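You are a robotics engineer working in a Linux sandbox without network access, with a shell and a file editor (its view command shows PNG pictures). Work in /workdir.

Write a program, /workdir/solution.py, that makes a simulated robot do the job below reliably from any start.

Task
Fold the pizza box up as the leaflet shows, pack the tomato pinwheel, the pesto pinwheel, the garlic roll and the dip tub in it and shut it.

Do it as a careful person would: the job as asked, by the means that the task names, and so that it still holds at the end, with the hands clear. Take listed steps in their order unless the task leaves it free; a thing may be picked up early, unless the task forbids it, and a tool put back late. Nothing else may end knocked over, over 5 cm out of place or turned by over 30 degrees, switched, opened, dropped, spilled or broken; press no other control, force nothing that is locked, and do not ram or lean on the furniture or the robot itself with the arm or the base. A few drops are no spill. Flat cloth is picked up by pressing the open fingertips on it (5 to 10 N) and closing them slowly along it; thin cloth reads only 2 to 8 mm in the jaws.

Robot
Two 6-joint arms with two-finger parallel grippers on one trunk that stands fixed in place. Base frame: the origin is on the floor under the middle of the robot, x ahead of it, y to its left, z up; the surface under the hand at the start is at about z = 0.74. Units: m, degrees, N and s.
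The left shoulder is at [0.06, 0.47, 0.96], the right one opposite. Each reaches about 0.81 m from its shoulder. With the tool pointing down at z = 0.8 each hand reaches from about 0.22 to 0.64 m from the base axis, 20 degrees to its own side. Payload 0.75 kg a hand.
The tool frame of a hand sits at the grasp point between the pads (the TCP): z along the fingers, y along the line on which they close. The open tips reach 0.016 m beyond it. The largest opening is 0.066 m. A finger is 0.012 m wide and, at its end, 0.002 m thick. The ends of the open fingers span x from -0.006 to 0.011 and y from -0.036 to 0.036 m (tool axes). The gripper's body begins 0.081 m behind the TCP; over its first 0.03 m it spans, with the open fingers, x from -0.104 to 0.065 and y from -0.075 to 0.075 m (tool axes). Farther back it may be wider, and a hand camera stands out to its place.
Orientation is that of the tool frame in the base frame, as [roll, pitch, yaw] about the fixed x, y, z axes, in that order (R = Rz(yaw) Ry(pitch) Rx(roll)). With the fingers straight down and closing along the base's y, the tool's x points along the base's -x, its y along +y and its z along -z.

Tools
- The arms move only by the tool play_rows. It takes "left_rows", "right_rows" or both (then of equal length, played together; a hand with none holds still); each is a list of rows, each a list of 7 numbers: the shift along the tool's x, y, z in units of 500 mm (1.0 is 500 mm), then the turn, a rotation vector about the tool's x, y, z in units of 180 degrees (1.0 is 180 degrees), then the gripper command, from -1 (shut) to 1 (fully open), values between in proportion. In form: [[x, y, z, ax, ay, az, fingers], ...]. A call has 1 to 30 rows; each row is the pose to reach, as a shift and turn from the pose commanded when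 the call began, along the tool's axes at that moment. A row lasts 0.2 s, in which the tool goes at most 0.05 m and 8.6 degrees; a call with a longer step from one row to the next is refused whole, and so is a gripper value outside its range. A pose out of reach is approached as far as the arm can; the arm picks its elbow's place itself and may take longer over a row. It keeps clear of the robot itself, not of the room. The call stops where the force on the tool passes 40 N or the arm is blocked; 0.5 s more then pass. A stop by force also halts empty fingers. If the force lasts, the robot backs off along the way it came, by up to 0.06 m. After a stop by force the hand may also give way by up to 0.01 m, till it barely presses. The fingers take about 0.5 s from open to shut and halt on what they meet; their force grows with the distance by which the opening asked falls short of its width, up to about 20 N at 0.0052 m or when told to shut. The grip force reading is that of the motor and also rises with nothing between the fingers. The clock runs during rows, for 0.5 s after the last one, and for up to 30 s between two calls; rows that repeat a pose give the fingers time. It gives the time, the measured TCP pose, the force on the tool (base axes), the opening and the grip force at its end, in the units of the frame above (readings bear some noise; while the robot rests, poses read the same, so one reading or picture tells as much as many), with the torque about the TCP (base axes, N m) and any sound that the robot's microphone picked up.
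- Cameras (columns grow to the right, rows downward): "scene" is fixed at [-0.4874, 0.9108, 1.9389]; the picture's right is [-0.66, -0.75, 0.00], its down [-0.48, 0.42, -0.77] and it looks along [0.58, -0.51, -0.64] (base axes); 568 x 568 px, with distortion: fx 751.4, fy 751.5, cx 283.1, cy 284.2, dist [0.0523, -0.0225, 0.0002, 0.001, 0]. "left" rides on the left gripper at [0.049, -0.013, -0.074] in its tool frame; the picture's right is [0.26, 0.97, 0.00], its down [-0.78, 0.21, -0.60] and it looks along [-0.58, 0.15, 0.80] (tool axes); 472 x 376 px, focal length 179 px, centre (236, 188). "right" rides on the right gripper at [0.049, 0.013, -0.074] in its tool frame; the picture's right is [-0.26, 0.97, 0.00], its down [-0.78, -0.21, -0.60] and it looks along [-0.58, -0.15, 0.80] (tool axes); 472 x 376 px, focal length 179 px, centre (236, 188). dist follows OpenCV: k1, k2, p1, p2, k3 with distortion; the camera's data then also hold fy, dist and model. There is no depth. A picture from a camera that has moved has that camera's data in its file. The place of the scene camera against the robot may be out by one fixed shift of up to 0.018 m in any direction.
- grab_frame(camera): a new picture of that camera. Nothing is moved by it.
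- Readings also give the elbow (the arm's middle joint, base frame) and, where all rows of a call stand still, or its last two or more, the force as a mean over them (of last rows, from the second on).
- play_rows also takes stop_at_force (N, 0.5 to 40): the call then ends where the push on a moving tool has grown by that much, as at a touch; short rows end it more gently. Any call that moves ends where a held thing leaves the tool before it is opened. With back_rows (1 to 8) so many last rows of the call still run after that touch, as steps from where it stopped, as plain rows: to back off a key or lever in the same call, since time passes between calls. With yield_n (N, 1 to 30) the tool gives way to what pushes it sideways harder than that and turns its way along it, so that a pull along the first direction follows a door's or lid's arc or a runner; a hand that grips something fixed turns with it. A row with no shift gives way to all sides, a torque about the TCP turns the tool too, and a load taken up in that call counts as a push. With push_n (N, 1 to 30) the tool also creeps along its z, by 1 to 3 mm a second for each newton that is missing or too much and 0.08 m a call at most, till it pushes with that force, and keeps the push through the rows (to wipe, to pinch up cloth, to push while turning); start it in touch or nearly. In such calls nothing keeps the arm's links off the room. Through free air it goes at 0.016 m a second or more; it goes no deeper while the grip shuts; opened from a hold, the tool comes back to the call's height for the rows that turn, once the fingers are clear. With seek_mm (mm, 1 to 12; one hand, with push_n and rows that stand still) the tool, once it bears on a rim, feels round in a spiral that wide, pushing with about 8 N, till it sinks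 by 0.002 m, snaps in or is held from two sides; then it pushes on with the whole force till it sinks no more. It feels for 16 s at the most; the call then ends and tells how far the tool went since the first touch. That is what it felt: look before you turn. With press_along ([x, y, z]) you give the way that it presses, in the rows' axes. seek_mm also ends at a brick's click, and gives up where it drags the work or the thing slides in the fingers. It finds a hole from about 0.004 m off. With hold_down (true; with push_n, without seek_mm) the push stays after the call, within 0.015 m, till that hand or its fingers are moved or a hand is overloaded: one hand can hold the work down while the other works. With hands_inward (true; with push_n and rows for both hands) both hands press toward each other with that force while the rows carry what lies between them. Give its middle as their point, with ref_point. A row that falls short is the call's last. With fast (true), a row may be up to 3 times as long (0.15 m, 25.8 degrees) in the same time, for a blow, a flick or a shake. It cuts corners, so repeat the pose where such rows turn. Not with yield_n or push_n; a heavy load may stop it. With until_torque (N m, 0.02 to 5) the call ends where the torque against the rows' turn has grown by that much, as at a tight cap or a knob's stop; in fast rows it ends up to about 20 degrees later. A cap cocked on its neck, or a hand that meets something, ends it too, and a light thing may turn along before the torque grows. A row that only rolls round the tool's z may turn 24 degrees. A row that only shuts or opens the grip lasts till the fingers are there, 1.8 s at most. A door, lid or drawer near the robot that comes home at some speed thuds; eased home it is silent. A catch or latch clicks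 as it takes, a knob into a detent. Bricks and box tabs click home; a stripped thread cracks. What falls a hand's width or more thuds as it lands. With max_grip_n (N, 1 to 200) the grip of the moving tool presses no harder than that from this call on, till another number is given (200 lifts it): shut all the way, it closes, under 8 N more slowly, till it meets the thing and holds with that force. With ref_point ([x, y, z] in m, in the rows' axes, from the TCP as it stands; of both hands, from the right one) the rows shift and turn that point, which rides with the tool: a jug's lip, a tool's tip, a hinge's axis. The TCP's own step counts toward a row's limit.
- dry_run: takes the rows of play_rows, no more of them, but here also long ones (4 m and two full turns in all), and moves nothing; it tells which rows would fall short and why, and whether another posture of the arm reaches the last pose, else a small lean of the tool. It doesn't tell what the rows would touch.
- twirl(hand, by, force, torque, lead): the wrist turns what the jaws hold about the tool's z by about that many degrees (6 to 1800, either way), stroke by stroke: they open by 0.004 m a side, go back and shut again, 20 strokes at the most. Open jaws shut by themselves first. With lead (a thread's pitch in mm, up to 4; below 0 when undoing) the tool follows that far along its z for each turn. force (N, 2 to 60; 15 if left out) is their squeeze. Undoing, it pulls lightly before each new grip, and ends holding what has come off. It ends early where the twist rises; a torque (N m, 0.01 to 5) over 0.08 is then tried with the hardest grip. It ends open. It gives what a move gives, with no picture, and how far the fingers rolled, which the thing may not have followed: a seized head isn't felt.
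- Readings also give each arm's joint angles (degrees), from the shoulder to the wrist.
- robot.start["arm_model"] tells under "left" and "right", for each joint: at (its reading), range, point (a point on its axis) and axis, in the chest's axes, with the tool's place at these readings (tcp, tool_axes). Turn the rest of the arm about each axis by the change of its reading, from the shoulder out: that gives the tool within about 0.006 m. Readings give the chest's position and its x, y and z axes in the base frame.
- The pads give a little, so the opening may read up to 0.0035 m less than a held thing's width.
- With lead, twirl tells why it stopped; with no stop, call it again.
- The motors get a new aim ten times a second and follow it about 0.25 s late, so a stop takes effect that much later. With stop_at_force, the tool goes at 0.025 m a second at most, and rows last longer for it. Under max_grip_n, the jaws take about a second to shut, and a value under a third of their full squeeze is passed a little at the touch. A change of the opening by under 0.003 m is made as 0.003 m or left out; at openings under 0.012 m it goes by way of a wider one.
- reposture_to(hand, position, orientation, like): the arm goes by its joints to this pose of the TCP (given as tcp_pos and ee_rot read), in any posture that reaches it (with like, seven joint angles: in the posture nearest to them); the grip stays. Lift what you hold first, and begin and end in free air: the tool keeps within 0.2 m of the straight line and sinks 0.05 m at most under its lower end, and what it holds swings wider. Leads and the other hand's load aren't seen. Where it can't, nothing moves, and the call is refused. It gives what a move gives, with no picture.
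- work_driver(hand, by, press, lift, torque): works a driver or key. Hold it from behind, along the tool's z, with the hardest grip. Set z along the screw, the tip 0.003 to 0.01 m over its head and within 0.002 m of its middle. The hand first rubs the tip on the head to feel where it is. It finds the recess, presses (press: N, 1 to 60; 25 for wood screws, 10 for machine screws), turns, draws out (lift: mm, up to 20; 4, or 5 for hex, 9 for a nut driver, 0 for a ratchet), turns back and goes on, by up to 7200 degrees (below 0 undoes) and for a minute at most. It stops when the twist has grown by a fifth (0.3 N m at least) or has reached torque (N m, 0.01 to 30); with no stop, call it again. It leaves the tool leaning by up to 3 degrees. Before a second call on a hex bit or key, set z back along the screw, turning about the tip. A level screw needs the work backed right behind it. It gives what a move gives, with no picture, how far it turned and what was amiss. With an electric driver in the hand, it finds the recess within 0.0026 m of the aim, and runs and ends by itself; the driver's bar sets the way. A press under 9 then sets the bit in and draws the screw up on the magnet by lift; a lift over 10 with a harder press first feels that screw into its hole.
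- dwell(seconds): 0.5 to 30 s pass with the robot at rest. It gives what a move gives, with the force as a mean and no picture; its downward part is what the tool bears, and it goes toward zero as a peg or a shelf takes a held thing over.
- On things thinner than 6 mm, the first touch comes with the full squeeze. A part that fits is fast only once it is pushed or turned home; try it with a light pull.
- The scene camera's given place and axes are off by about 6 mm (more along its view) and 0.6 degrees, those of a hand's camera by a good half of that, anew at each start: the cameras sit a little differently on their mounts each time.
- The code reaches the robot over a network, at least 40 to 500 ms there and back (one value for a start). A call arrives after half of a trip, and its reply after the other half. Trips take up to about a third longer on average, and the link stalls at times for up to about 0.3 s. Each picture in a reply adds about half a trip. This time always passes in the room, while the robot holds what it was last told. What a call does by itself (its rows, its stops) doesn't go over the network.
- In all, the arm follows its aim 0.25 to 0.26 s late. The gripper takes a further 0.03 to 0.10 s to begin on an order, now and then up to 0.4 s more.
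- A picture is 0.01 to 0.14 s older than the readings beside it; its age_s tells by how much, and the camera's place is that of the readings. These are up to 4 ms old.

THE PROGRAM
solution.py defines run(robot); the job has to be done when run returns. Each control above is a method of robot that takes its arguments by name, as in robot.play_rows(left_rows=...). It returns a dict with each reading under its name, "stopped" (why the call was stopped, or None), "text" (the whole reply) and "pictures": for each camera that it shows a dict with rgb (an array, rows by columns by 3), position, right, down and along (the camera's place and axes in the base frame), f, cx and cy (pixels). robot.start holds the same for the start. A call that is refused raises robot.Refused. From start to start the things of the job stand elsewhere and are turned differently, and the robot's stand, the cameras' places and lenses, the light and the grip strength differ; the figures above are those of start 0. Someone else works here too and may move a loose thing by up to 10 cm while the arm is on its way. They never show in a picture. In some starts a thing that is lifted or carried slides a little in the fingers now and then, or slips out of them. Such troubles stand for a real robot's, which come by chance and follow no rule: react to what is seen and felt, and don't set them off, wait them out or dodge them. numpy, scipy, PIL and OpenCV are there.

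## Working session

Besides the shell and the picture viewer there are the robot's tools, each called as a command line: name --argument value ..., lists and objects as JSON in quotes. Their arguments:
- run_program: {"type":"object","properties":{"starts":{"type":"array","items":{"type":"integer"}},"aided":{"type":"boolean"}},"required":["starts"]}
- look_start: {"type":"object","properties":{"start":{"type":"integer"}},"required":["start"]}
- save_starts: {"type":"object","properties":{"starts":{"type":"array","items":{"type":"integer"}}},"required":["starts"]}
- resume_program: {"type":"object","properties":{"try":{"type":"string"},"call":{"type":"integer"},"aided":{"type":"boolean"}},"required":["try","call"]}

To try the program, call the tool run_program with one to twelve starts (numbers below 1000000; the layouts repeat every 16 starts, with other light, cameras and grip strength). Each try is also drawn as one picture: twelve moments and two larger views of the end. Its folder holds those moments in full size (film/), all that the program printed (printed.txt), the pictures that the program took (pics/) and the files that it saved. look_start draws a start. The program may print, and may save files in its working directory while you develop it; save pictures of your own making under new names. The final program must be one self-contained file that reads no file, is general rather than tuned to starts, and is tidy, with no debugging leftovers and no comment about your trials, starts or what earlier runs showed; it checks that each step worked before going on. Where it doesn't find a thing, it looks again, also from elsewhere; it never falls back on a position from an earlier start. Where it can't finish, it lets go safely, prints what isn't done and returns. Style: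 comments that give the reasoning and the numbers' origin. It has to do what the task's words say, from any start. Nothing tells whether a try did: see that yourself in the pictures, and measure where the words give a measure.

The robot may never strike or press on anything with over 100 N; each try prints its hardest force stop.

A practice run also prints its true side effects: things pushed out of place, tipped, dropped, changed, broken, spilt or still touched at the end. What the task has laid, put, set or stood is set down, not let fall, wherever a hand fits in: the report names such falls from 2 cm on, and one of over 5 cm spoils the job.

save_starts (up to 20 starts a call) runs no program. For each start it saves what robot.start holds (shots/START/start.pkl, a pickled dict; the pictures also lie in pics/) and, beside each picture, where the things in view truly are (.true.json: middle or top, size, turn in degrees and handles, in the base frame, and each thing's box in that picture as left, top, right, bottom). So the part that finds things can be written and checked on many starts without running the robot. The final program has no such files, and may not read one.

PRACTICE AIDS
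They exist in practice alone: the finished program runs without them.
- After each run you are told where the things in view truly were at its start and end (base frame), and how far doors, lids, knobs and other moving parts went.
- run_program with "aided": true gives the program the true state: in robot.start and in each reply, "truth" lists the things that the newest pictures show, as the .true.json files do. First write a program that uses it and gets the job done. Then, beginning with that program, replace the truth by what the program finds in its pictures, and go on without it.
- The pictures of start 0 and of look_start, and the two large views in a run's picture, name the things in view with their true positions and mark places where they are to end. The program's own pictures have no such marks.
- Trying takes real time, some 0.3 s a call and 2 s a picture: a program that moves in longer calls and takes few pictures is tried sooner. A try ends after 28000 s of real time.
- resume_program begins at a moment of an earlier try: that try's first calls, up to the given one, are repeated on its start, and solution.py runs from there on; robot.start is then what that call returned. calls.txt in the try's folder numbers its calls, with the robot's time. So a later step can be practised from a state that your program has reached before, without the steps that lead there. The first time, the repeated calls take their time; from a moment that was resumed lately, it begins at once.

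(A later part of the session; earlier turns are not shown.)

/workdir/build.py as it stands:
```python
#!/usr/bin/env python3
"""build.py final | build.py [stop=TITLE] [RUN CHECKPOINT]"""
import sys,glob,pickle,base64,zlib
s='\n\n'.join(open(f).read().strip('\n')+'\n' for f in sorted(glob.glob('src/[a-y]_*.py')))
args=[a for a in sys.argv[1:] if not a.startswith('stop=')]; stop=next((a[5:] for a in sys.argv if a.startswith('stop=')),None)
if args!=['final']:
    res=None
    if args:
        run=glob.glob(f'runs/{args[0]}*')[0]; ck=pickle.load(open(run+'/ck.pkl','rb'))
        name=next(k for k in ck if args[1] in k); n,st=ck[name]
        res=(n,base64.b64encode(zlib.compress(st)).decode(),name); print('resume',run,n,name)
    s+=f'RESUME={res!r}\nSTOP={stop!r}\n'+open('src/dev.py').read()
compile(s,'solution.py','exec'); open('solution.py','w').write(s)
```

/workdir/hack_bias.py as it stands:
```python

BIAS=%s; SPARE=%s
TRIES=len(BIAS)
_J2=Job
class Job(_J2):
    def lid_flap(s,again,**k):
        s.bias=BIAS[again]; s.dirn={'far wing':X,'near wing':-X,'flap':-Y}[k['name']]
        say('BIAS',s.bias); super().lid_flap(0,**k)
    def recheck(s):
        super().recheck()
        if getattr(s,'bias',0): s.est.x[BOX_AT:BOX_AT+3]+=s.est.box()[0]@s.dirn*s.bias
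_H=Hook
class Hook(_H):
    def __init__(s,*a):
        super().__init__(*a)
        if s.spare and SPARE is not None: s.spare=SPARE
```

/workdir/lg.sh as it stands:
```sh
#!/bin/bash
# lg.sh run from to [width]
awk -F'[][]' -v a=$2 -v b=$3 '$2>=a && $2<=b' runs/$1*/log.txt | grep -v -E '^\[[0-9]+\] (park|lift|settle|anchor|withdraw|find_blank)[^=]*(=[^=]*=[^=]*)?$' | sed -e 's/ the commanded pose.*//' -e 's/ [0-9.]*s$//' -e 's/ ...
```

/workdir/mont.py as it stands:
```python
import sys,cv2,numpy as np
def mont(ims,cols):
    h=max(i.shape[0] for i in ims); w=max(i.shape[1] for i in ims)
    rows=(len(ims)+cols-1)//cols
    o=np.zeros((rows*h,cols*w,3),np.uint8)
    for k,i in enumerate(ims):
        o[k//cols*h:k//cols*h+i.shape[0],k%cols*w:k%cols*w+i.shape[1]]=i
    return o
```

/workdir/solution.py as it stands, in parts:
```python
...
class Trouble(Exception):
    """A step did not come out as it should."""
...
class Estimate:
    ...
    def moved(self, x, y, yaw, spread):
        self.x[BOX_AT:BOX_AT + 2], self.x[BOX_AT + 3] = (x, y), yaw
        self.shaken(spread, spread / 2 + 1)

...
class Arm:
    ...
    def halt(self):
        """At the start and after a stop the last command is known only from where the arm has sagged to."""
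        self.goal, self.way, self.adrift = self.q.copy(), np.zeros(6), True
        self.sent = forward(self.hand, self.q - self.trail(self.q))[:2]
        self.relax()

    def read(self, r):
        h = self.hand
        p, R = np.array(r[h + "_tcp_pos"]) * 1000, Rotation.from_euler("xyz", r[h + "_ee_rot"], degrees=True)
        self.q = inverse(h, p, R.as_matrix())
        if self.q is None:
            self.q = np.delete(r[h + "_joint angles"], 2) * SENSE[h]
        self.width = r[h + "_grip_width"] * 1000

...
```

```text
truly, at the start (base frame, m): pizza box middle [0.394, -0.04, 0.741], turned 166.0 degrees; tomato pinwheel middle [0.487, 0.24, 0.764], turned -57.0 degrees; pizza box inside top [0.393, -0.042, 0.743], turned 166.0 degrees; pesto pinwheel middle [0.543, 0.307, 0.764], turned 73.0 degrees; garlic roll middle [0.607, 0.247, 0.767], turned -87.0 degrees; dip tub middle [0.661, 0.314, 0.767], turned -87.0 degrees; pizza box right side middle [0.29, -0.014, 0.741], turned to -0.0 degrees (shut 90.0, open 0.0); pizza box right back ear middle [0.263, -0.122, 0.741], turned to 0.0 degrees (shut 90.0, open 0.0); pizza box right front ear middle [0.318, 0.095, 0.741], turned to -0.0 degrees (shut 90.0, open 0.0); pizza box inner wall middle [0.435, 0.123, 0.741], turned to -0.0 degrees (shut 90.0, open 0.0); pizza box back wall middle [0.366, -0.148, 0.741], turned to -0.0 degrees (shut 90.0, open 0.0); pizza box wall top middle [0.428, 0.096, 0.741], turned to -0.0 degrees (shut 90.0, open 0.0); pizza box front wall middle [0.421, 0.068, 0.741], turned to -0.0 degrees (shut 90.0, open 0.0); pizza box right lid wing middle [0.246, -0.231, 0.741], turned to 0.0 degrees (shut 90.0, open 0.0); pizza box left side middle [0.497, -0.066, 0.741], turned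 to -0.0 degrees (shut 90.0, open 0.0); pizza box lid middle [0.34, -0.251, 0.741], turned to -0.0 degrees (shut 90.0, open 0.0)
truly, at the end (base frame, m): pizza box middle [0.391, -0.02, 0.741], turned -175.0 degrees; pizza box inside top [0.391, -0.021, 0.743], turned -175.0 degrees; serving board middle [0.573, 0.277, 0.746], turned -87.0 degrees; pizza box right back ear middle [0.344, -0.107, 0.767], turned to 90.5 degrees (shut 90.0, open 0.0); pizza box back wall middle [0.398, -0.107, 0.767], turned to 88.0 degrees (shut 90.0, open 0.0); pizza box wall top middle [0.384, 0.064, 0.792], turned to 90.4 degrees (shut 90.0, open 0.0); pizza box front wall middle [0.384, 0.067, 0.767], turned to 89.4 degrees (shut 90.0, open 0.0); pizza box lid middle [0.391, -0.026, 0.79], turned to 92.8 degrees (shut 90.0, open 0.0); pizza box right side middle [0.309, -0.026, 0.767], turned to 89.4 degrees (shut 90.0, open 0.0)
truly, parts that move: pizza box right side turns from 90 (shut) to 0 (open) degrees: -0 at the start, -4.8 to 141.8 on the way, 89.4 at the end; pizza box right back ear turns from 90 (shut) to 0 (open) degrees: 0 at the start, -14.7 to 172 on the way, 90.5 at the end; pizza box right front ear turns from 90 (shut) to 0 (open) degrees: -0 at the start, -14.7 to 155 on the way, 89.6 at the end; pizza box inner wall turns from 90 (shut) to 0 (open) degrees: -0 at the start, -0 to 109.1 on the way, 88.8 at the end; pizza box back wall turns from 90 (shut) to 0 (open) degrees: -0 at the start, -0.6 to 90.6 on the way, 88 at the end; pizza box wall top turns from 90 (shut) to 0 (open) degrees: -0 at the start, -0 to 97.6 on the way, 90.4 at the end; pizza box front wall turns from 90 (shut) to 0 (open) degrees: -0 at the start, -0 to 91.3 on the way, 89.4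 at the end; pizza box right lid wing turns from 90 (shut) to 0 (open) degrees: 0 at the start, 0 to 172 on the way, 97.1 at the end
finding the blank: the blank has been moved
finding the blank: the blank has been moved
The box is folded, packed and shut.

start 1210: the program ran to its end; ended at 756 s after 344 calls; force stops 0; side effects: none; picture: runs/083_start1210/film.png
truly, at the start (base frame, m): pizza box middle [0.412, -0.052, 0.741], turned -162.0 degrees; tomato pinwheel middle [0.396, 0.335, 0.764], turned -83.0 degrees; pizza box inside top [0.412, -0.053, 0.743], turned -162.0 degrees; pesto pinwheel middle [0.476, 0.371, 0.764], turned 47.0 degrees; garlic roll middle [0.507, 0.289, 0.767], turned -113.0 degrees; dip tub middle [0.585, 0.325, 0.767], turned -113.0 degrees; pizza box front wall middle [0.378, 0.055, 0.741], turned to -0.0 degrees (shut 90.0, open 0.0); pizza box right side middle [0.31, -0.084, 0.741], turned to 0.0 degrees (shut 90.0, open 0.0); pizza box right front ear middle [0.276, 0.023, 0.741], turned to -0.0 degrees (shut 90.0, open 0.0); pizza box wall top middle [0.369, 0.082, 0.741], turned to -0.0 degrees (shut 90.0, open 0.0); serving board middle [0.49, 0.33, 0.746], turned -113.0 degrees; pizza box inner wall middle [0.361, 0.108, 0.741], turned to 0.0 degrees (shut 90.0, open 0.0); pizza box left side middle [0.513, -0.019, 0.741], turned to 0.0 degrees (shut 90.0, open 0.0); pizza box left front ear middle [0.479, 0.088, 0.741], turned to -0.0 degrees (shut 90.0, open 0.0); pizza box back wall middle [0.446, -0.158, 0.741], turned to -0.0 degrees (shut 90.0, open 0.0); pizza box right back ear middle [0.344, -0.19, 0.741], turned to 0.0 degrees (shut 90.0, open 0.0)
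truly, at the end (base frame, m): pizza box middle [0.382, -0.075, 0.741], turned -164.0 degrees; tomato pinwheel middle [0.396, 0.335, 0.764], turned -83.0 degrees; pizza box inside top [0.383, -0.076, 0.743], turned -164.0 degrees; pesto pinwheel middle [0.476, 0.371, 0.764], turned 47.0 degrees; garlic roll middle [0.507, 0.289, 0.767], turned -113.0 degrees; dip tub middle [0.585, 0.325, 0.767], turned -113.0 degrees; pizza box right lid wing middle [0.35, -0.314, 0.745], turned to 0.8 degrees (shut 90.0, open 0.0); pizza box lid flap middle [0.469, -0.383, 0.746], turned to 0.2 degrees (shut 90.0, open 0.0); pizza box lid middle [0.441, -0.285, 0.744], turned to -1.3 degrees (shut 90.0, open 0.0); serving board middle [0.49, 0.33, 0.746], turned -113.0 degrees; pizza box right back ear middle [0.348, -0.172, 0.772], turned to 86.9 degrees (shut 90.0, open 0.0); pizza box back wall middle [0.413, -0.182, 0.742], turned to 2.0 degrees (shut 90.0, open 0.0); pizza box left lid wing middle [0.535, -0.262, 0.744], turned to 0.2 degrees (shut 90.0, open 0.0); pizza box left back ear middle [0.462, -0.138, 0.772], turned to 92.4 degrees (shut 90.0, open 0.0); pizza box right side middle [0.299, -0.098, 0.766], turned to 78.0 degrees (shut 90.0, open 0.0); pizza box wall top middle [0.35, 0.04, 0.783], turned to 27.4 degrees (shut 90.0, open 0.0)
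truly, parts that move: pizza box front wall turns from 90 (shut) to 0 (open) degrees: -0 at the start, -0 to 91 on the way, 50.3 at the end; pizza box right side turns from 90 (shut) to 0 (open) degrees: 0 at the start, -4.4 to 142.2 on the way, 78 at the end; pizza box right front ear turns from 90 (shut) to 0 (open) degrees: -0 at the start, -16.4 to 156.1 on the way, 80.8 at the end; pizza box wall top turns from 90 (shut) to 0 (open) degrees: -0 at the start, -0 to 97.3 on the way, 27.4 at the end; pizza box inner wall turns from 90 (shut) to 0 (open) degrees: 0 at the start, 0 to 97.4 on the way, 56.8 at the end; pizza box left side turns from 90 (shut) to 0 (open) degrees: 0 at the start, 0 to 141.6 on the way, 78.1 at the end; pizza box left front ear turns from 90 (shut) to 0 (open) degrees: -0 at the start, -14.2 to 147.8 on the way, 86.5 at the end; pizza box back wall turns from 90 (shut) to 0 (open) degrees: -0 at the start, -1.1 to 17.4 on the way, 2 at the end
locking the front wall: stopped (left hand): the held thing left the tool; the commanded pose is now the measured one
locking the front wall: the front wall has sprung back
locking the front wall: the front wall has sprung back
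locking the front wall: the front wall has sprung back
Not done: locking the front wall, floating the lid, the near wing, the far wing, the flap, packing the tomato pinwheel, packing the pesto pinwheel, packing the garlic roll, packing the dip tub, shutting the lid

start 1211: the program ran to its end; ended at 847 s after 427 calls; force stops 0; side effects: none; picture: runs/083_start1211/film.png
truly, at the start (base frame, m): pizza box middle [0.499, -0.012, 0.741], turned 167.0 degrees; tomato pinwheel middle [0.391, 0.284, 0.764], turned -73.0 degrees; pizza box inside top [0.498, -0.014, 0.743], turned 167.0 degrees; pesto pinwheel middle [0.464, 0.333, 0.764], turned 57.0 degrees; garlic roll middle [0.508, 0.257, 0.767], turned -103.0 degrees; dip tub middle [0.579, 0.307, 0.767], turned -103.0 degrees; pizza box right back ear middle [0.371, -0.098, 0.741], turned to 0.0 degrees (shut 90.0, open 0.0); pizza box right side middle [0.395, 0.011, 0.741], turned to 0.0 degrees (shut 90.0, open 0.0); pizza box back wall middle [0.474, -0.121, 0.741], turned to -0.0 degrees (shut 90.0, open 0.0); pizza box right lid wing middle [0.356, -0.207, 0.741], turned to 0.0 degrees (shut 90.0, open 0.0); pizza box right front ear middle [0.419, 0.121, 0.741], turned to -0.0 degrees (shut 90.0, open 0.0); pizza box lid middle [0.451, -0.225, 0.741], turned to 0.0 degrees (shut 90.0, open 0.0); pizza box front wall middle [0.523, 0.097, 0.741], turned to -0.0 degrees (shut 90.0, open 0.0); serving board middle [0.484, 0.296, 0.746], turned -103.0 degrees; pizza box wall top middle [0.529, 0.125, 0.741], turned to -0.0 degrees (shut 90.0, open 0.0); pizza box left back ear middle [0.579, -0.144, 0.741], turned to 0.0 degrees (shut 90.0, open 0.0)
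truly, at the end (base frame, m): pizza box middle [0.39, -0.021, 0.741], turned -175.0 degrees; pizza box inside top [0.39, -0.023, 0.743], turned -175.0 degrees; serving board middle [0.484, 0.296, 0.746], turned -103.0 degrees; pizza box right back ear middle [0.343, -0.108, 0.767], turned to 91.2 degrees (shut 90.0, open 0.0); pizza box back wall middle [0.397, -0.109, 0.767], turned to 87.6 degrees (shut 90.0, open 0.0); pizza box wall top middle [0.383, 0.062, 0.792], turned to 88.8 degrees (shut 90.0, open 0.0); pizza box front wall middle [0.382, 0.065, 0.767], turned to 89.4 degrees (shut 90.0, open 0.0); pizza box lid flap middle [0.383, 0.054, 0.774], turned to 88.1 degrees (shut 90.0, open 0.0); pizza box lid middle [0.39, -0.029, 0.793], turned to 91.5 degrees (shut 90.0, open 0.0); pizza box right lid wing middle [0.315, -0.031, 0.774], turned to 96.1 degrees (shut 90.0, open 0.0); pizza box right side middle [0.308, -0.028, 0.767], turned to 89.4 degrees (shut 90.0, open 0.0)
truly, parts that move: pizza box right back ear turns from 90 (shut) to 0 (open) degrees: 0 at the start, -18.9 to 172 on the way, 91.2 at the end; pizza box right side turns from 90 (shut) to 0 (open) degrees: 0 at the start, -3.6 to 143.6 on the way, 89.4 at the end; pizza box back wall turns from 90 (shut) to 0 (open) degrees: -0 at the start, -1.4 to 90.6 on the way, 87.6 at the end; pizza box right lid wing turns from 90 (shut) to 0 (open) degrees: 0 at the start, 0 to 172 on the way, 96.1 at the end; pizza box right front ear turns from 90 (shut) to 0 (open) degrees: -0 at the start, -19 to 155.5 on the way, 89.6 at the end; pizza box lid turns from 90 (shut) to 0 (open) degrees: 0 at the start, -1.8 to 91.5 on the way, 91.5 at the end; pizza box front wall turns from 90 (shut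) to 0 (open) degrees: -0 at the start, -0.2 to 91.2 on the way, 89.4 at the end; pizza box wall top turns from 90 (shut) to 0 (open) degrees: -0 at the start, -0 to 97.9 on the way, 88.8 at the end
packing the pesto pinwheel: stopped in row 7 (left hand): the held thing left the tool; the commanded pose is now the measured one
The box is folded, packed and shut.
```

```bash
cd /workdir && cp solution.py final_083.py && rm -rf src_083 && cp -r src src_083 && python3 build.py "stop=locking"
```

```text
(no output)
```

View /workdir/runs/083_start1210/film.png

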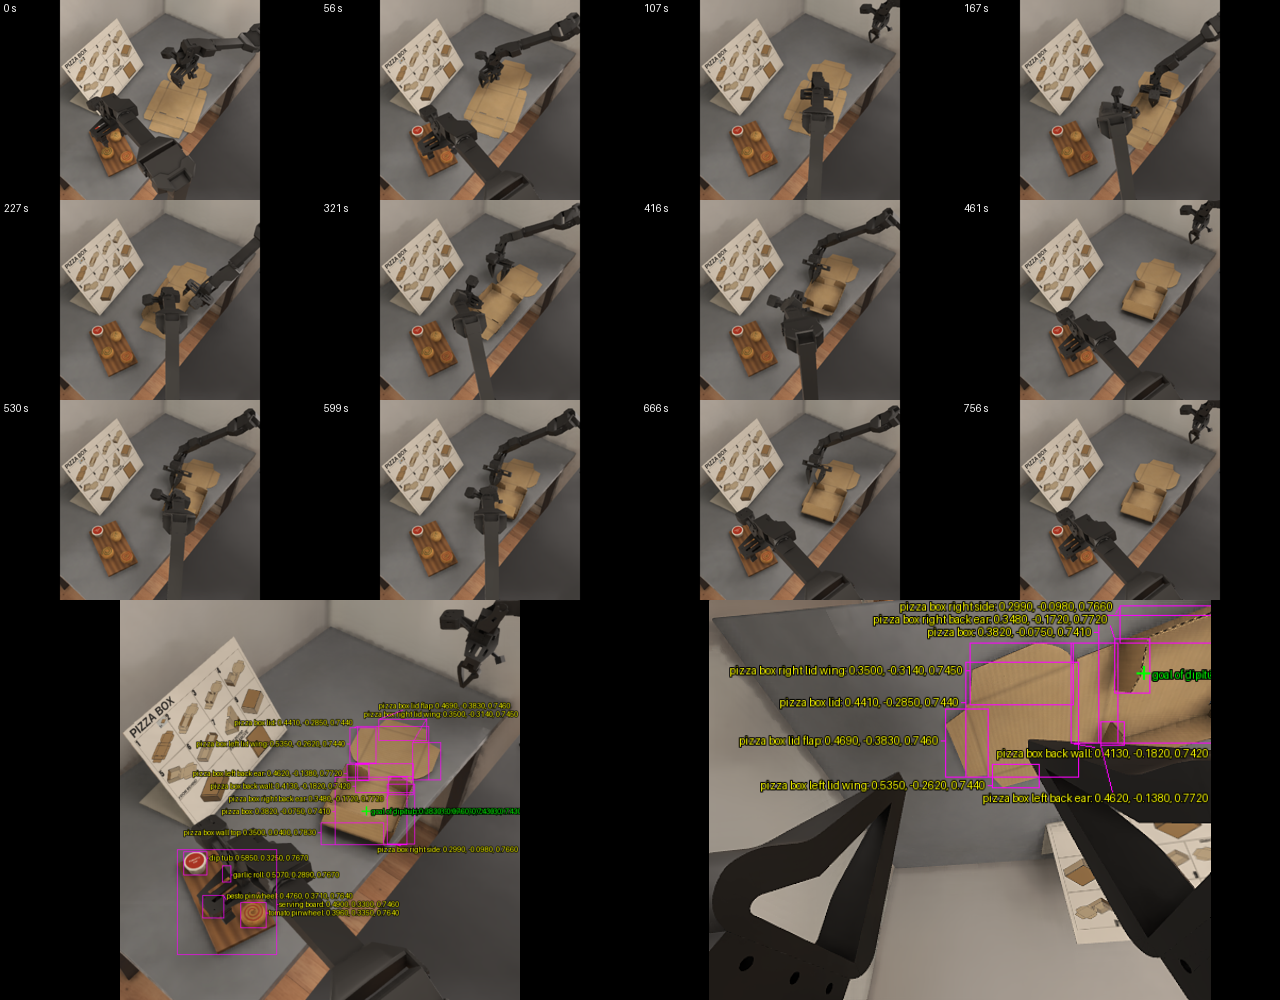

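run_program --starts '[1210]' --aided true

```text
start 1210: the program ran to its end; ended at 473 s after 217 calls; force stops 0; side effects: none; picture: runs/084_start1210/film.png
truly, at the start (base frame, m): pizza box middle [0.412, -0.052, 0.741], turned -162.0 degrees; tomato pinwheel middle [0.396, 0.335, 0.764], turned -83.0 degrees; pizza box inside top [0.412, -0.053, 0.743], turned -162.0 degrees; pesto pinwheel middle [0.476, 0.371, 0.764], turned 47.0 degrees; garlic roll middle [0.507, 0.289, 0.767], turned -113.0 degrees; dip tub middle [0.585, 0.325, 0.767], turned -113.0 degrees; pizza box front wall middle [0.378, 0.055, 0.741], turned to -0.0 degrees (shut 90.0, open 0.0); pizza box right side middle [0.31, -0.084, 0.741], turned to 0.0 degrees (shut 90.0, open 0.0); pizza box right front ear middle [0.276, 0.023, 0.741], turned to -0.0 degrees (shut 90.0, open 0.0); pizza box wall top middle [0.369, 0.082, 0.741], turned to -0.0 degrees (shut 90.0, open 0.0); serving board middle [0.49, 0.33, 0.746], turned -113.0 degrees; pizza box inner wall middle [0.361, 0.108, 0.741], turned to 0.0 degrees (shut 90.0, open 0.0); pizza box left side middle [0.513, -0.019, 0.741], turned to 0.0 degrees (shut 90.0, open 0.0); pizza box left front ear middle [0.479, 0.088, 0.741], turned to -0.0 degrees (shut 90.0, open 0.0); pizza box back wall middle [0.446, -0.158, 0.741], turned to -0.0 degrees (shut 90.0, open 0.0); pizza box right back ear middle [0.344, -0.19, 0.741], turned to 0.0 degrees (shut 90.0, open 0.0)
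truly, at the end (base frame, m): pizza box middle [0.425, -0.027, 0.742], turned -179.0 degrees; tomato pinwheel middle [0.396, 0.335, 0.764], turned -83.0 degrees; pizza box inside top [0.425, -0.029, 0.743], turned -179.0 degrees; pesto pinwheel middle [0.476, 0.371, 0.764], turned 47.0 degrees; garlic roll middle [0.507, 0.289, 0.767], turned -113.0 degrees; dip tub middle [0.585, 0.325, 0.767], turned -113.0 degrees; pizza box right side middle [0.343, -0.028, 0.767], turned to 89.6 degrees (shut 90.0, open 0.0); pizza box wall top middle [0.424, 0.056, 0.791], turned to 93.4 degrees (shut 90.0, open 0.0); pizza box inner wall middle [0.424, 0.052, 0.766], turned to 85.8 degrees (shut 90.0, open 0.0); pizza box front wall middle [0.424, 0.06, 0.767], turned to 89.4 degrees (shut 90.0, open 0.0); pizza box right back ear middle [0.372, -0.11, 0.767], turned to 92.5 degrees (shut 90.0, open 0.0); pizza box left side middle [0.506, -0.026, 0.767], turned to 90.3 degrees (shut 90.0, open 0.0); pizza box left back ear middle [0.479, -0.108, 0.766], turned to 93.0 degrees (shut 90.0, open 0.0); pizza box back wall middle [0.426, -0.139, 0.742], turned to -0.0 degrees (shut 90.0, open 0.0); pizza box right lid wing middle [0.331, -0.25, 0.742], turned to 0.7 degrees (shut 90.0, open 0.0); pizza box lid middle [0.427, -0.246, 0.741], turned to 0.0 degrees (shut 90.0, open 0.0)
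truly, parts that move: pizza box front wall turns from 90 (shut) to 0 (open) degrees: -0 at the start, -0.9 to 91.3 on the way, 89.4 at the end; pizza box right side turns from 90 (shut) to 0 (open) degrees: 0 at the start, -4.6 to 141.6 on the way, 89.6 at the end; pizza box right front ear turns from 90 (shut) to 0 (open) degrees: -0 at the start, -14.2 to 155.8 on the way, 89.6 at the end; pizza box wall top turns from 90 (shut) to 0 (open) degrees: -0 at the start, -0 to 97.4 on the way, 93.4 at the end; pizza box inner wall turns from 90 (shut) to 0 (open) degrees: 0 at the start, 0 to 108.4 on the way, 85.8 at the end; pizza box left side turns from 90 (shut) to 0 (open) degrees: 0 at the start, 0 to 140.9 on the way, 90.3 at the end; pizza box left front ear turns from 90 (shut) to 0 (open) degrees: -0 at the start, -12.8 to 146.4 on the way, 89.6 at the end; pizza box back wall turns from 90 (shut) to 0 (open) degrees: -0 at the start, -1 to 3.8 on the way, -0 at the end
```

```bash
cd /workdir && sed -n 185,262p runs/083_start1210/calls.txt | awk '{printf "%s:%s:%s  ", $1,$2,substr($4,1,4)}'; echo; ./lg.sh 084 185 217 200; cat pf.py
```

```text
185:399.9:play  186:402.1:play  187:409.0:play  188:409.9:play  189:415.6:play  190:415.8:grab  191:416.0:grab  192:416.2:grab  193:418.7:play  194:420.8:play  195:422.0:play  196:422.1:grab  197:422.4:grab  198:422.6:grab  199:424.9:play  200:431.6:play  201:435.1:play  202:438.0:play  203:440.2:play  204:441.1:repo  205:441.9:repo  206:442.9:repo  207:446.1:play  208:447.0:repo  209:450.5:play  210:455.9:play  211:460.6:play  212:460.7:grab  213:461.0:grab  214:461.2:grab  215:467.0:play  216:467.1:grab  217:467.4:grab  218:467.6:grab  219:471.8:play  220:473.1:play  221:474.3:play  222:474.5:grab  223:474.7:grab  224:475.0:grab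  225:478.9:play  226:485.6:play  227:487.5:play  228:490.5:play  229:492.4:play  230:495.0:play  231:496.4:play  232:499.1:play  233:501.4:play  234:503.5:play  235:506.0:play  236:508.5:play  237:511.0:play  238:513.4:play  239:515.7:play  240:517.8:play  241:520.3:play  242:522.8:play  243:525.2:play  244:527.7:play  245:530.4:play  246:533.0:play  247:536.4:play  248:536.5:grab  249:536.8:grab  250:537.0:grab  251:541.2:play  252:544.6:play  253:549.9:play  254:554.7:play  255:554.8:grab  256:555.1:grab  257:555.3:grab  258:561.0:play  259:561.2:grab  260:561.5:grab  261:561.7:grab  262:565.8:play  
[185] pitch<raise_front r8 w=1.9 F=20 pizza=[414,-121,741,16] front=6 top=3 far=88 
[186] raise_front l30 w=65.9 F=14 front=83 nfe=87 top=8 inner=7 ffe=89 
[187] raise_front l1 w=65.9 F=14 front=87 
[188] raise_front l25 w=65.9 F=9 front=42 top=1 inner=1 ffe=85 
[191]    survey est [ 410.6 -119.7   15. ] err [-5.4  0.3 -1. ] nfe=80/88
[192] == done raising the front wall t 418.4 front=41 far=88 ffe=85 fbe=93 near=74 nfe=88 nbe=93
[193] carry<lock_front r8 w=1.9 F=12 pizza=[388,-83,743,16] 
[194] upright<lock_front r3 w=1.9 F=10  
[197]    survey est [383.8 -85.7  15.1] err [-4.2 -1.7  0.1] nfe=80/88
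[198] roll_front<lock_front l5 w=65.9 F=9  
[199] roll_front<lock_front l30 w=65.9 F=10 front=78 ffe=89 
[200] roll_front<lock_front l14 w=65.9 F=16 pizza=[389,-87,741,15] front=91 near=87 nfe=115 top=77 inner=11 ffe=109 
[201] roll_front<lock_front l9 w=44.5 F=15 near=92 nfe=97 top=90 inner=29 ffe=90 
[202] roll_front<lock_front l4 w=32.6 F=14 nfe=91 top=97 inner=46 !! stopped in row 4 (left hand): the held thing left the tool;
[203] anchor<roll_front inner=49 
[205] seat_tabs<lock_front l10 w=14.1 F=11 near=88 top=71 inner=100 
[206] seat_tabs<lock_front l8 w=10.6 F=15 inner=108 
[207] seat_tabs<lock_front l7 w=8.6 F=21 top=81 inner=100 !! None ['heard: click, click'] click, click
[208] seat_tabs<lock_front l13 w=30.4 F=6  
[211]    survey est [384. -86.  15.] err [-4. -1. -0.] top=85/80 inner=94/99 ffe=84/90 near=73/89 nfe=80/90
[212] lock_front l13 w=0.0 F=12  
[213] lock_front l13 w=0.0 F=29 top=93 inner=86 
[215] carry<lock_front r8 w=1.9 F=12 pizza=[425,-28,745,1] 
[216] let_go<lock_front r10 w=25.9 F=3  
[217] == done locking the front wall t 473.4 front=89 top=93 inner=86 far=90 ffe=90 fbe=93 near=90 nfe=90 nbe=92
"pf.py RUN call... : pictures of a final-build run"
import sys,glob,cv2
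from mont import mont
d=glob.glob(f'runs/{sys.argv[1]}*')[0]; ims=[]
for c in map(int,sys.argv[2:]):
    f=glob.glob(f'{d}/pics/{c:03d}_*.png')
    if not f: print(c,'none'); continue
    im=cv2.imread(f[0])
    if im.shape[0]>500: im=cv2.resize(im[60:360,150:527],(472,376))
    im=cv2.convertScaleAbs(im,alpha=1.5)
    cv2.putText(im,str(c),(5,20),0,0.7,(0,255,255),2); ims.append(im)
cv2.imwrite('v/pv.png',mont(ims,min(3,len(ims))))
```

```bash
cd /workdir && python3 pf.py 083_start1210 212 213 214 222 223 224 248 249 250; cat lg.sh hb.sh hack_noise.py
```

```text
213 none
214 none
223 none
224 none
250 none
#!/bin/bash
# lg.sh run from to [width]
awk -F'[][]' -v a=$2 -v b=$3 '$2>=a && $2<=b' runs/$1*/log.txt | grep -v -E '^\[[0-9]+\] (park|lift|settle|anchor|withdraw|find_blank)[^=]*(=[^=]*=[^=]*)?$' | sed -e 's/ the commanded pose.*//' -e 's/ [0-9.]*s$//' -e 's/tomat=[^ ]* //; s/pesto=[^ ]* //; s/garli=[^ ]* //; s/dipt=[^ ]* //' | cut -c1-${4:-150}
#!/bin/bash
# hb.sh RUN CK STOP BIASLIST SPARE
python3 build.py "stop=$3" $1 "$2"; printf "$(cat hack_bias.py)" "$4" "$5" >> solution.py

_J2=Job
class Job(_J2):
    off=np.zeros(3)
    def attempt(s,title,step):
        def noisy(again):
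            rng=np.random.default_rng(int(abs(s.est.x[0])*1e6)+len(title)*7+again+_ST['calls']); a=rng.uniform(0,360)
            s.off=vec(MAG*cos(a),MAG*sin(a),rng.uniform(-1,1)*MAG/3); say('OFFSET',title,s.off); step(again)
        return super().attempt(title,noisy)
    def world(s,point): return super().world((point[0]+s.off,)+tuple(point[1:]))
    def here(s,hand):
        p,R=super().here(hand); return p-s.off,R
```

View /workdir/v/pv.png

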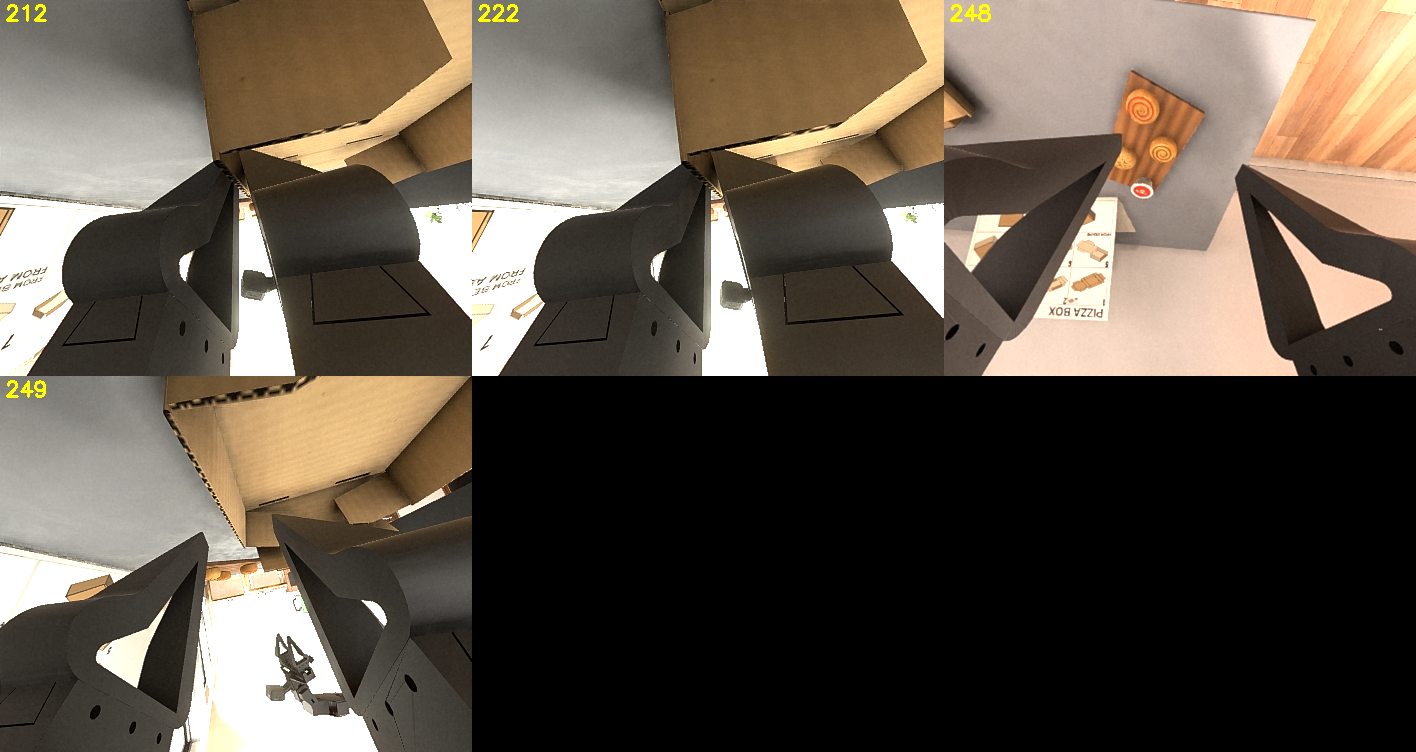

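```bash
cd /workdir && cat > hack_re.py <<'E'

_J2=Job
class Job(_J2):
    def __init__(s,robot):
        super().__init__(robot)
        for a in s.arm.values(): a.read(robot.start); a.halt()
        s.arm['left'].gap=33; s.est.moved(385,-85,15,4); s.first=True
    def attempt(s,title,step):
        def st(again):
            if s.first: s.first=False; raise Trouble('resumed')
            step(again)
        return super().attempt(title,st)
E
python3 build.py "stop=locking" 084 "raising the front" && cat hack_re.py >> solution.py
```

```text
resume runs/084_start1210 192 raising the front wall
```

resume_program --try "083_start1210" --call 205 --aided true

```text
start 1210: the program ran to its end; ended at 735 s after 134 calls; force stops 0; side effects: pizza box front is still touched; pizza box roll is still touched; pizza box inner is still touched; pizza box left side is still touched; picture: runs/085_start1210/film.png
truly, at the start (base frame, m): pizza box middle [0.412, -0.052, 0.741], turned -162.0 degrees; tomato pinwheel middle [0.396, 0.335, 0.764], turned -83.0 degrees; pizza box inside top [0.412, -0.053, 0.743], turned -162.0 degrees; pesto pinwheel middle [0.476, 0.371, 0.764], turned 47.0 degrees; garlic roll middle [0.507, 0.289, 0.767], turned -113.0 degrees; dip tub middle [0.585, 0.325, 0.767], turned -113.0 degrees; pizza box front wall middle [0.378, 0.055, 0.741], turned to -0.0 degrees (shut 90.0, open 0.0); pizza box right side middle [0.31, -0.084, 0.741], turned to 0.0 degrees (shut 90.0, open 0.0); pizza box right front ear middle [0.276, 0.023, 0.741], turned to -0.0 degrees (shut 90.0, open 0.0); pizza box wall top middle [0.369, 0.082, 0.741], turned to -0.0 degrees (shut 90.0, open 0.0); serving board middle [0.49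, 0.33, 0.746], turned -113.0 degrees; pizza box inner wall middle [0.361, 0.108, 0.741], turned to 0.0 degrees (shut 90.0, open 0.0); pizza box left side middle [0.513, -0.019, 0.741], turned to 0.0 degrees (shut 90.0, open 0.0); pizza box left front ear middle [0.479, 0.088, 0.741], turned to -0.0 degrees (shut 90.0, open 0.0); pizza box back wall middle [0.446, -0.158, 0.741], turned to -0.0 degrees (shut 90.0, open 0.0); pizza box right back ear middle [0.344, -0.19, 0.741], turned to 0.0 degrees (shut 90.0, open 0.0)
truly, at the end (base frame, m): pizza box middle [0.383, -0.077, 0.763], turned -163.0 degrees; tomato pinwheel middle [0.396, 0.335, 0.764], turned -83.0 degrees; pizza box inside top [0.384, -0.079, 0.764], turned -163.0 degrees; pesto pinwheel middle [0.476, 0.371, 0.764], turned 47.0 degrees; garlic roll middle [0.507, 0.289, 0.767], turned -113.0 degrees; dip tub middle [0.585, 0.325, 0.767], turned -113.0 degrees; pizza box left side middle [0.463, -0.058, 0.787], turned to 89.8 degrees (shut 90.0, open 0.0); pizza box front wall middle [0.356, 0.013, 0.807], turned to 53.2 degrees (shut 90.0, open 0.0); pizza box left back ear middle [0.46, -0.143, 0.767], turned to 92.4 degrees (shut 90.0, open 0.0); pizza box inner wall middle [0.36, -0.001, 0.837], turned to 95.1 degrees (shut 90.0, open 0.0); pizza box wall top middle [0.353, 0.023, 0.834], turned to 18.3 degrees (shut 90.0, open 0.0); pizza box right front ear middle [0.308, -0.019, 0.812], turned to 83.0 degrees (shut 90.0, open 0.0); pizza box back wall middle [0.415, -0.181, 0.742], turned to 13.9 degrees (shut 90.0, open 0.0); pizza box right back ear middle [0.356, -0.178, 0.771], turned to 86.8 degrees (shut 90.0, open 0.0); pizza box right side middle [0.305, -0.107, 0.789], turned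 to 83.9 degrees (shut 90.0, open 0.0); pizza box left lid wing middle [0.54, -0.257, 0.742], turned to 0.6 degrees (shut 90.0, open 0.0)
truly, parts that move: pizza box front wall turns from 90 (shut) to 0 (open) degrees: -0 at the start, -0 to 91 on the way, 53.2 at the end; pizza box right side turns from 90 (shut) to 0 (open) degrees: 0 at the start, -4.4 to 142.2 on the way, 83.9 at the end; pizza box right front ear turns from 90 (shut) to 0 (open) degrees: -0 at the start, -16.4 to 156.1 on the way, 83 at the end; pizza box wall top turns from 90 (shut) to 0 (open) degrees: -0 at the start, -0 to 97.3 on the way, 18.3 at the end; pizza box inner wall turns from 90 (shut) to 0 (open) degrees: 0 at the start, 0 to 113 on the way, 95.1 at the end; pizza box left side turns from 90 (shut) to 0 (open) degrees: 0 at the start, 0 to 141.6 on the way, 89.8 at the end; pizza box left front ear turns from 90 (shut) to 0 (open) degrees: -0 at the start, -14.2 to 147.8 on the way, 87.3 at the end; pizza box back wall turns from 90 (shut) to 0 (open) degrees: -0 at the start, -1.1 to 14.6 on the way, 13.9 at the end
[192] locking the front wall: resumed
[237] locking the front wall: the front wall has sprung back
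[285] locking the front wall: the front wall has sprung back
[326] locking the front wall: the front wall has sprung back
```

```bash
cd /workdir && ls runs | tail -2; ./lg.sh 085 0 260 170
```

```text
084_start1210
085_start1210
[192] PRINT locking the front wall: resumed
[193] anchor<withdraw pizza=[389,-88,741,16] ffe=90 inner=46 far=90 front=90 top=97 fbe=93 nfe=90 nbe=87 near=90 
[194] withdraw l12 w=51.5 F=5 inner=24 front=52 top=56 nfe=82 near=78 
[196] withdraw r13 w=21.8 F=5 ffe=80 far=78 
[201]    survey est [384.1 -92.3  14.7] err [-2.9 -2.3 -0.3] far=89/78 near=73/78 nfe=79/82 nbe=90/87
[202] pinch<grip_far r22 w=38.1 F=10  
[205]    survey est [384.1 -92.1  14.7] err [-2.9 -2.1 -0.3] far=89/78 near=73/78 nfe=79/82 nbe=90/87
[206] pinch<grip_far r12 w=1.9 F=9 ffe=85 far=88 
[207] carry<lock_front r3 w=1.9 F=11 pizza=[388,-84,741,16] 
[208] upright<lock_front r3 w=1.9 F=11  
[211]    survey est [384.6 -85.1  14.8] err [-3.4 -2.1 -0.2] ffe=83/87 near=73/78 nfe=79/82 nbe=90/87
[212] roll_front<lock_front l14 w=65.9 F=8  
[213] roll_front<lock_front l30 w=65.9 F=11 ffe=89 far=90 front=80 top=64 nfe=103 
[214] roll_front<lock_front l5 w=65.9 F=10 inner=30 front=90 top=70 nfe=119 near=90 
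[215] roll_front<lock_front l9 w=47.4 F=20 ffe=101 inner=49 top=60 nfe=114 
[216] roll_front<lock_front l6 w=65.9 F=9 ffe=88 inner=24 front=61 top=57 nfe=84 near=80 
[217] roll_front<lock_front l7 w=49.0 F=14 pizza=[389,-88,741,16] inner=38 top=60 
[218] roll_front<lock_front l4 w=48.0 F=14 pizza=[387,-84,742,15] inner=50 front=74 top=49 nfe=100 
[219] seat_tabs<lock_front l10 w=45.1 F=21 pizza=[383,-82,744,16] inner=64 top=42 nfe=97 
[220] seat_tabs<lock_front l8 w=45.1 F=13 front=57 nfe=81 
[221] seat_tabs<lock_front l7 w=41.3 F=14 inner=78 front=61 top=30 nfe=86 
[222] seat_tabs<lock_front l9 w=41.3 F=15 front=70 top=23 
[223] seat_tabs<lock_front l9 w=41.0 F=12 front=54 top=20 nfe=82 
[224] seat_tabs<lock_front l9 w=41.0 F=17 pizza=[384,-86,741,17] front=64 top=27 nfe=97 
[225] seat_tabs<lock_front l9 w=41.0 F=21 nfe=93 
[226] seat_tabs<lock_front l8 w=41.0 F=15 front=55 top=23 nfe=82 
[227] seat_tabs<lock_front l7 w=40.6 F=16 front=60 top=27 nfe=89 
[228] seat_tabs<lock_front l9 w=40.6 F=19 front=70 top=21 nfe=84 
[229] seat_tabs<lock_front l9 w=40.6 F=12 front=54 
[230] seat_tabs<lock_front l9 w=40.3 F=20 front=64 top=28 nfe=95 
[231] seat_tabs<lock_front l9 w=40.6 F=21 front=70 top=21 nfe=84 
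[232] seat_tabs<lock_front l9 w=40.6 F=14 front=52 
[233] seat_tabs<lock_front l10 w=40.3 F=20 front=66 top=28 nfe=96 
[234] seat_tabs<lock_front l13 w=40.3 F=20 pizza=[384,-77,763,18] front=53 top=22 nfe=82 back=14 
[237]    survey est [384.6 -85.   14.9] err [ 0.6 -8.  -3.1] top=32/22 inner=12/78 back=0/15 ffe=83/87 near=73/78 nfe=79/82 nbe=90/87
[237] PRINT locking the front wall: the front wall has sprung back
[238] withdraw l13 w=60.2 F=4 inner=46 top=36 
[239] withdraw r13 w=21.8 F=5 pizza=[382,-78,741,17] far=78 back=-0 
[244]    survey est [378.8 -80.2  16. ] err [-3.2 -2.2 -1. ] front=42/51 top=0/36 inner=0/46 far=89/78 ffe=82/87 near=74/78 nbe=90/87
[245] pinch<grip_far r22 w=37.8 F=10 ffe=80 
[248]    survey est [378.7 -80.   16. ] err [-3.3 -2.  -1. ] front=42/51 top=1/36 inner=1/46 far=89/78 near=74/78 nbe=90/87
[249] pinch<grip_far r12 w=1.9 F=8 ffe=86 far=88 
[250] carry<lock_front r3 w=1.9 F=2 pizza=[390,-82,742,15] 
[251] upright<lock_front r3 w=1.9 F=12  
[254]    survey est [385.3 -84.5  14.5] err [-2.7 -1.5 -0.5] front=41/50 top=1/36 inner=1/46 ffe=81/87 near=74/78 nbe=90/87
[255] roll_front<lock_front l13 w=65.9 F=8  
[256] roll_front<lock_front l30 w=65.9 F=8  
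[257] roll_front<lock_front l14 w=65.9 F=9 ffe=89 inner=52 front=73 top=54 nfe=109 near=83 
[258] roll_front<lock_front l9 w=50.2 F=18 pizza=[389,-86,741,15] inner=91 front=84 top=26 near=92 
[259] roll_front<lock_front l6 w=65.6 F=13 inner=49 front=52 top=38 nfe=82 near=78 
[260] roll_front<lock_front l7 w=47.0 F=13 inner=57 front=60 
```

```bash
cd /workdir && for d in runs/06[1369]* runs/078* runs/084*; do [ -f $d/log.txt ] || continue; n=$(grep -c 'roll_front<lock_front l' $d/log.txt); m=$(grep -c 'seat_tabs<lock_front l' $d/log.txt); echo -n "${d#runs/}:$n/$m "; done; echo; for d in runs/06[36]* runs/078*; do n=$(grep -c 'roll_front<lock_front l' $d/log.txt); if [ $n -gt 5 ]; then echo == $d; grep -E 'roll_front<lock_front l' $d/log.txt | tail -n +3 | sed -e 's/roll_front<lock_front//' -e 's/pizza=[^ ]* //' | cut -c1-90| head -8; fi; done
```

```text
061_start42:0/0 063_start50:5/4 063_start51:5/4 063_start52:5/4 063_start53:5/4 063_start54:5/4 063_start55:5/4 063_start56:7/4 063_start57:5/4 066_start58:5/10 066_start59:5/4 066_start60:5/4 066_start61:5/4 066_start62:5/4 066_start63:5/7 066_start65:5/4 066_start70:5/4 069_start1002:5/4 069_start1007:5/4 069_start1009:5/4 078_start1100:5/4 078_start1101:5/4 078_start1102:5/7 078_start1103:0/0 078_start1104:5/7 078_start1105:7/4 078_start1106:5/4 078_start1107:5/7 084_start1210:5/4 
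== runs/063_start56
[211]  l14 w=65.7 F=17 near=84 nfe=113 front=91 top=72 inner=12 ffe=105 
[212]  l9 w=46.2 F=14 near=92 nfe=100 top=89 inner=22 ffe=90 
[213]  l6 w=66.0 F=11 near=88 nfe=90 front=88 top=81 inner=13 
[214]  l7 w=45.3 F=14 nfe=93 front=90 top=97 inner=22 
[215]  l4 w=31.8 F=2 nfe=90 inner=48 !! stopped in row 4 (left hand): the held thing left 
== runs/078_start1105
[200]  l14 w=65.7 F=16 near=85 nfe=112 front=91 top=73 inner=11 ffe=99 
[201]  l9 w=44.7 F=14 near=92 nfe=99 top=89 inner=22 ffe=90 
[202]  l6 w=65.5 F=10 near=88 nfe=89 front=86 top=84 inner=14 
[203]  l7 w=46.2 F=10 top=97 inner=22 
[204]  l4 w=32.1 F=4 front=88 inner=48 
```

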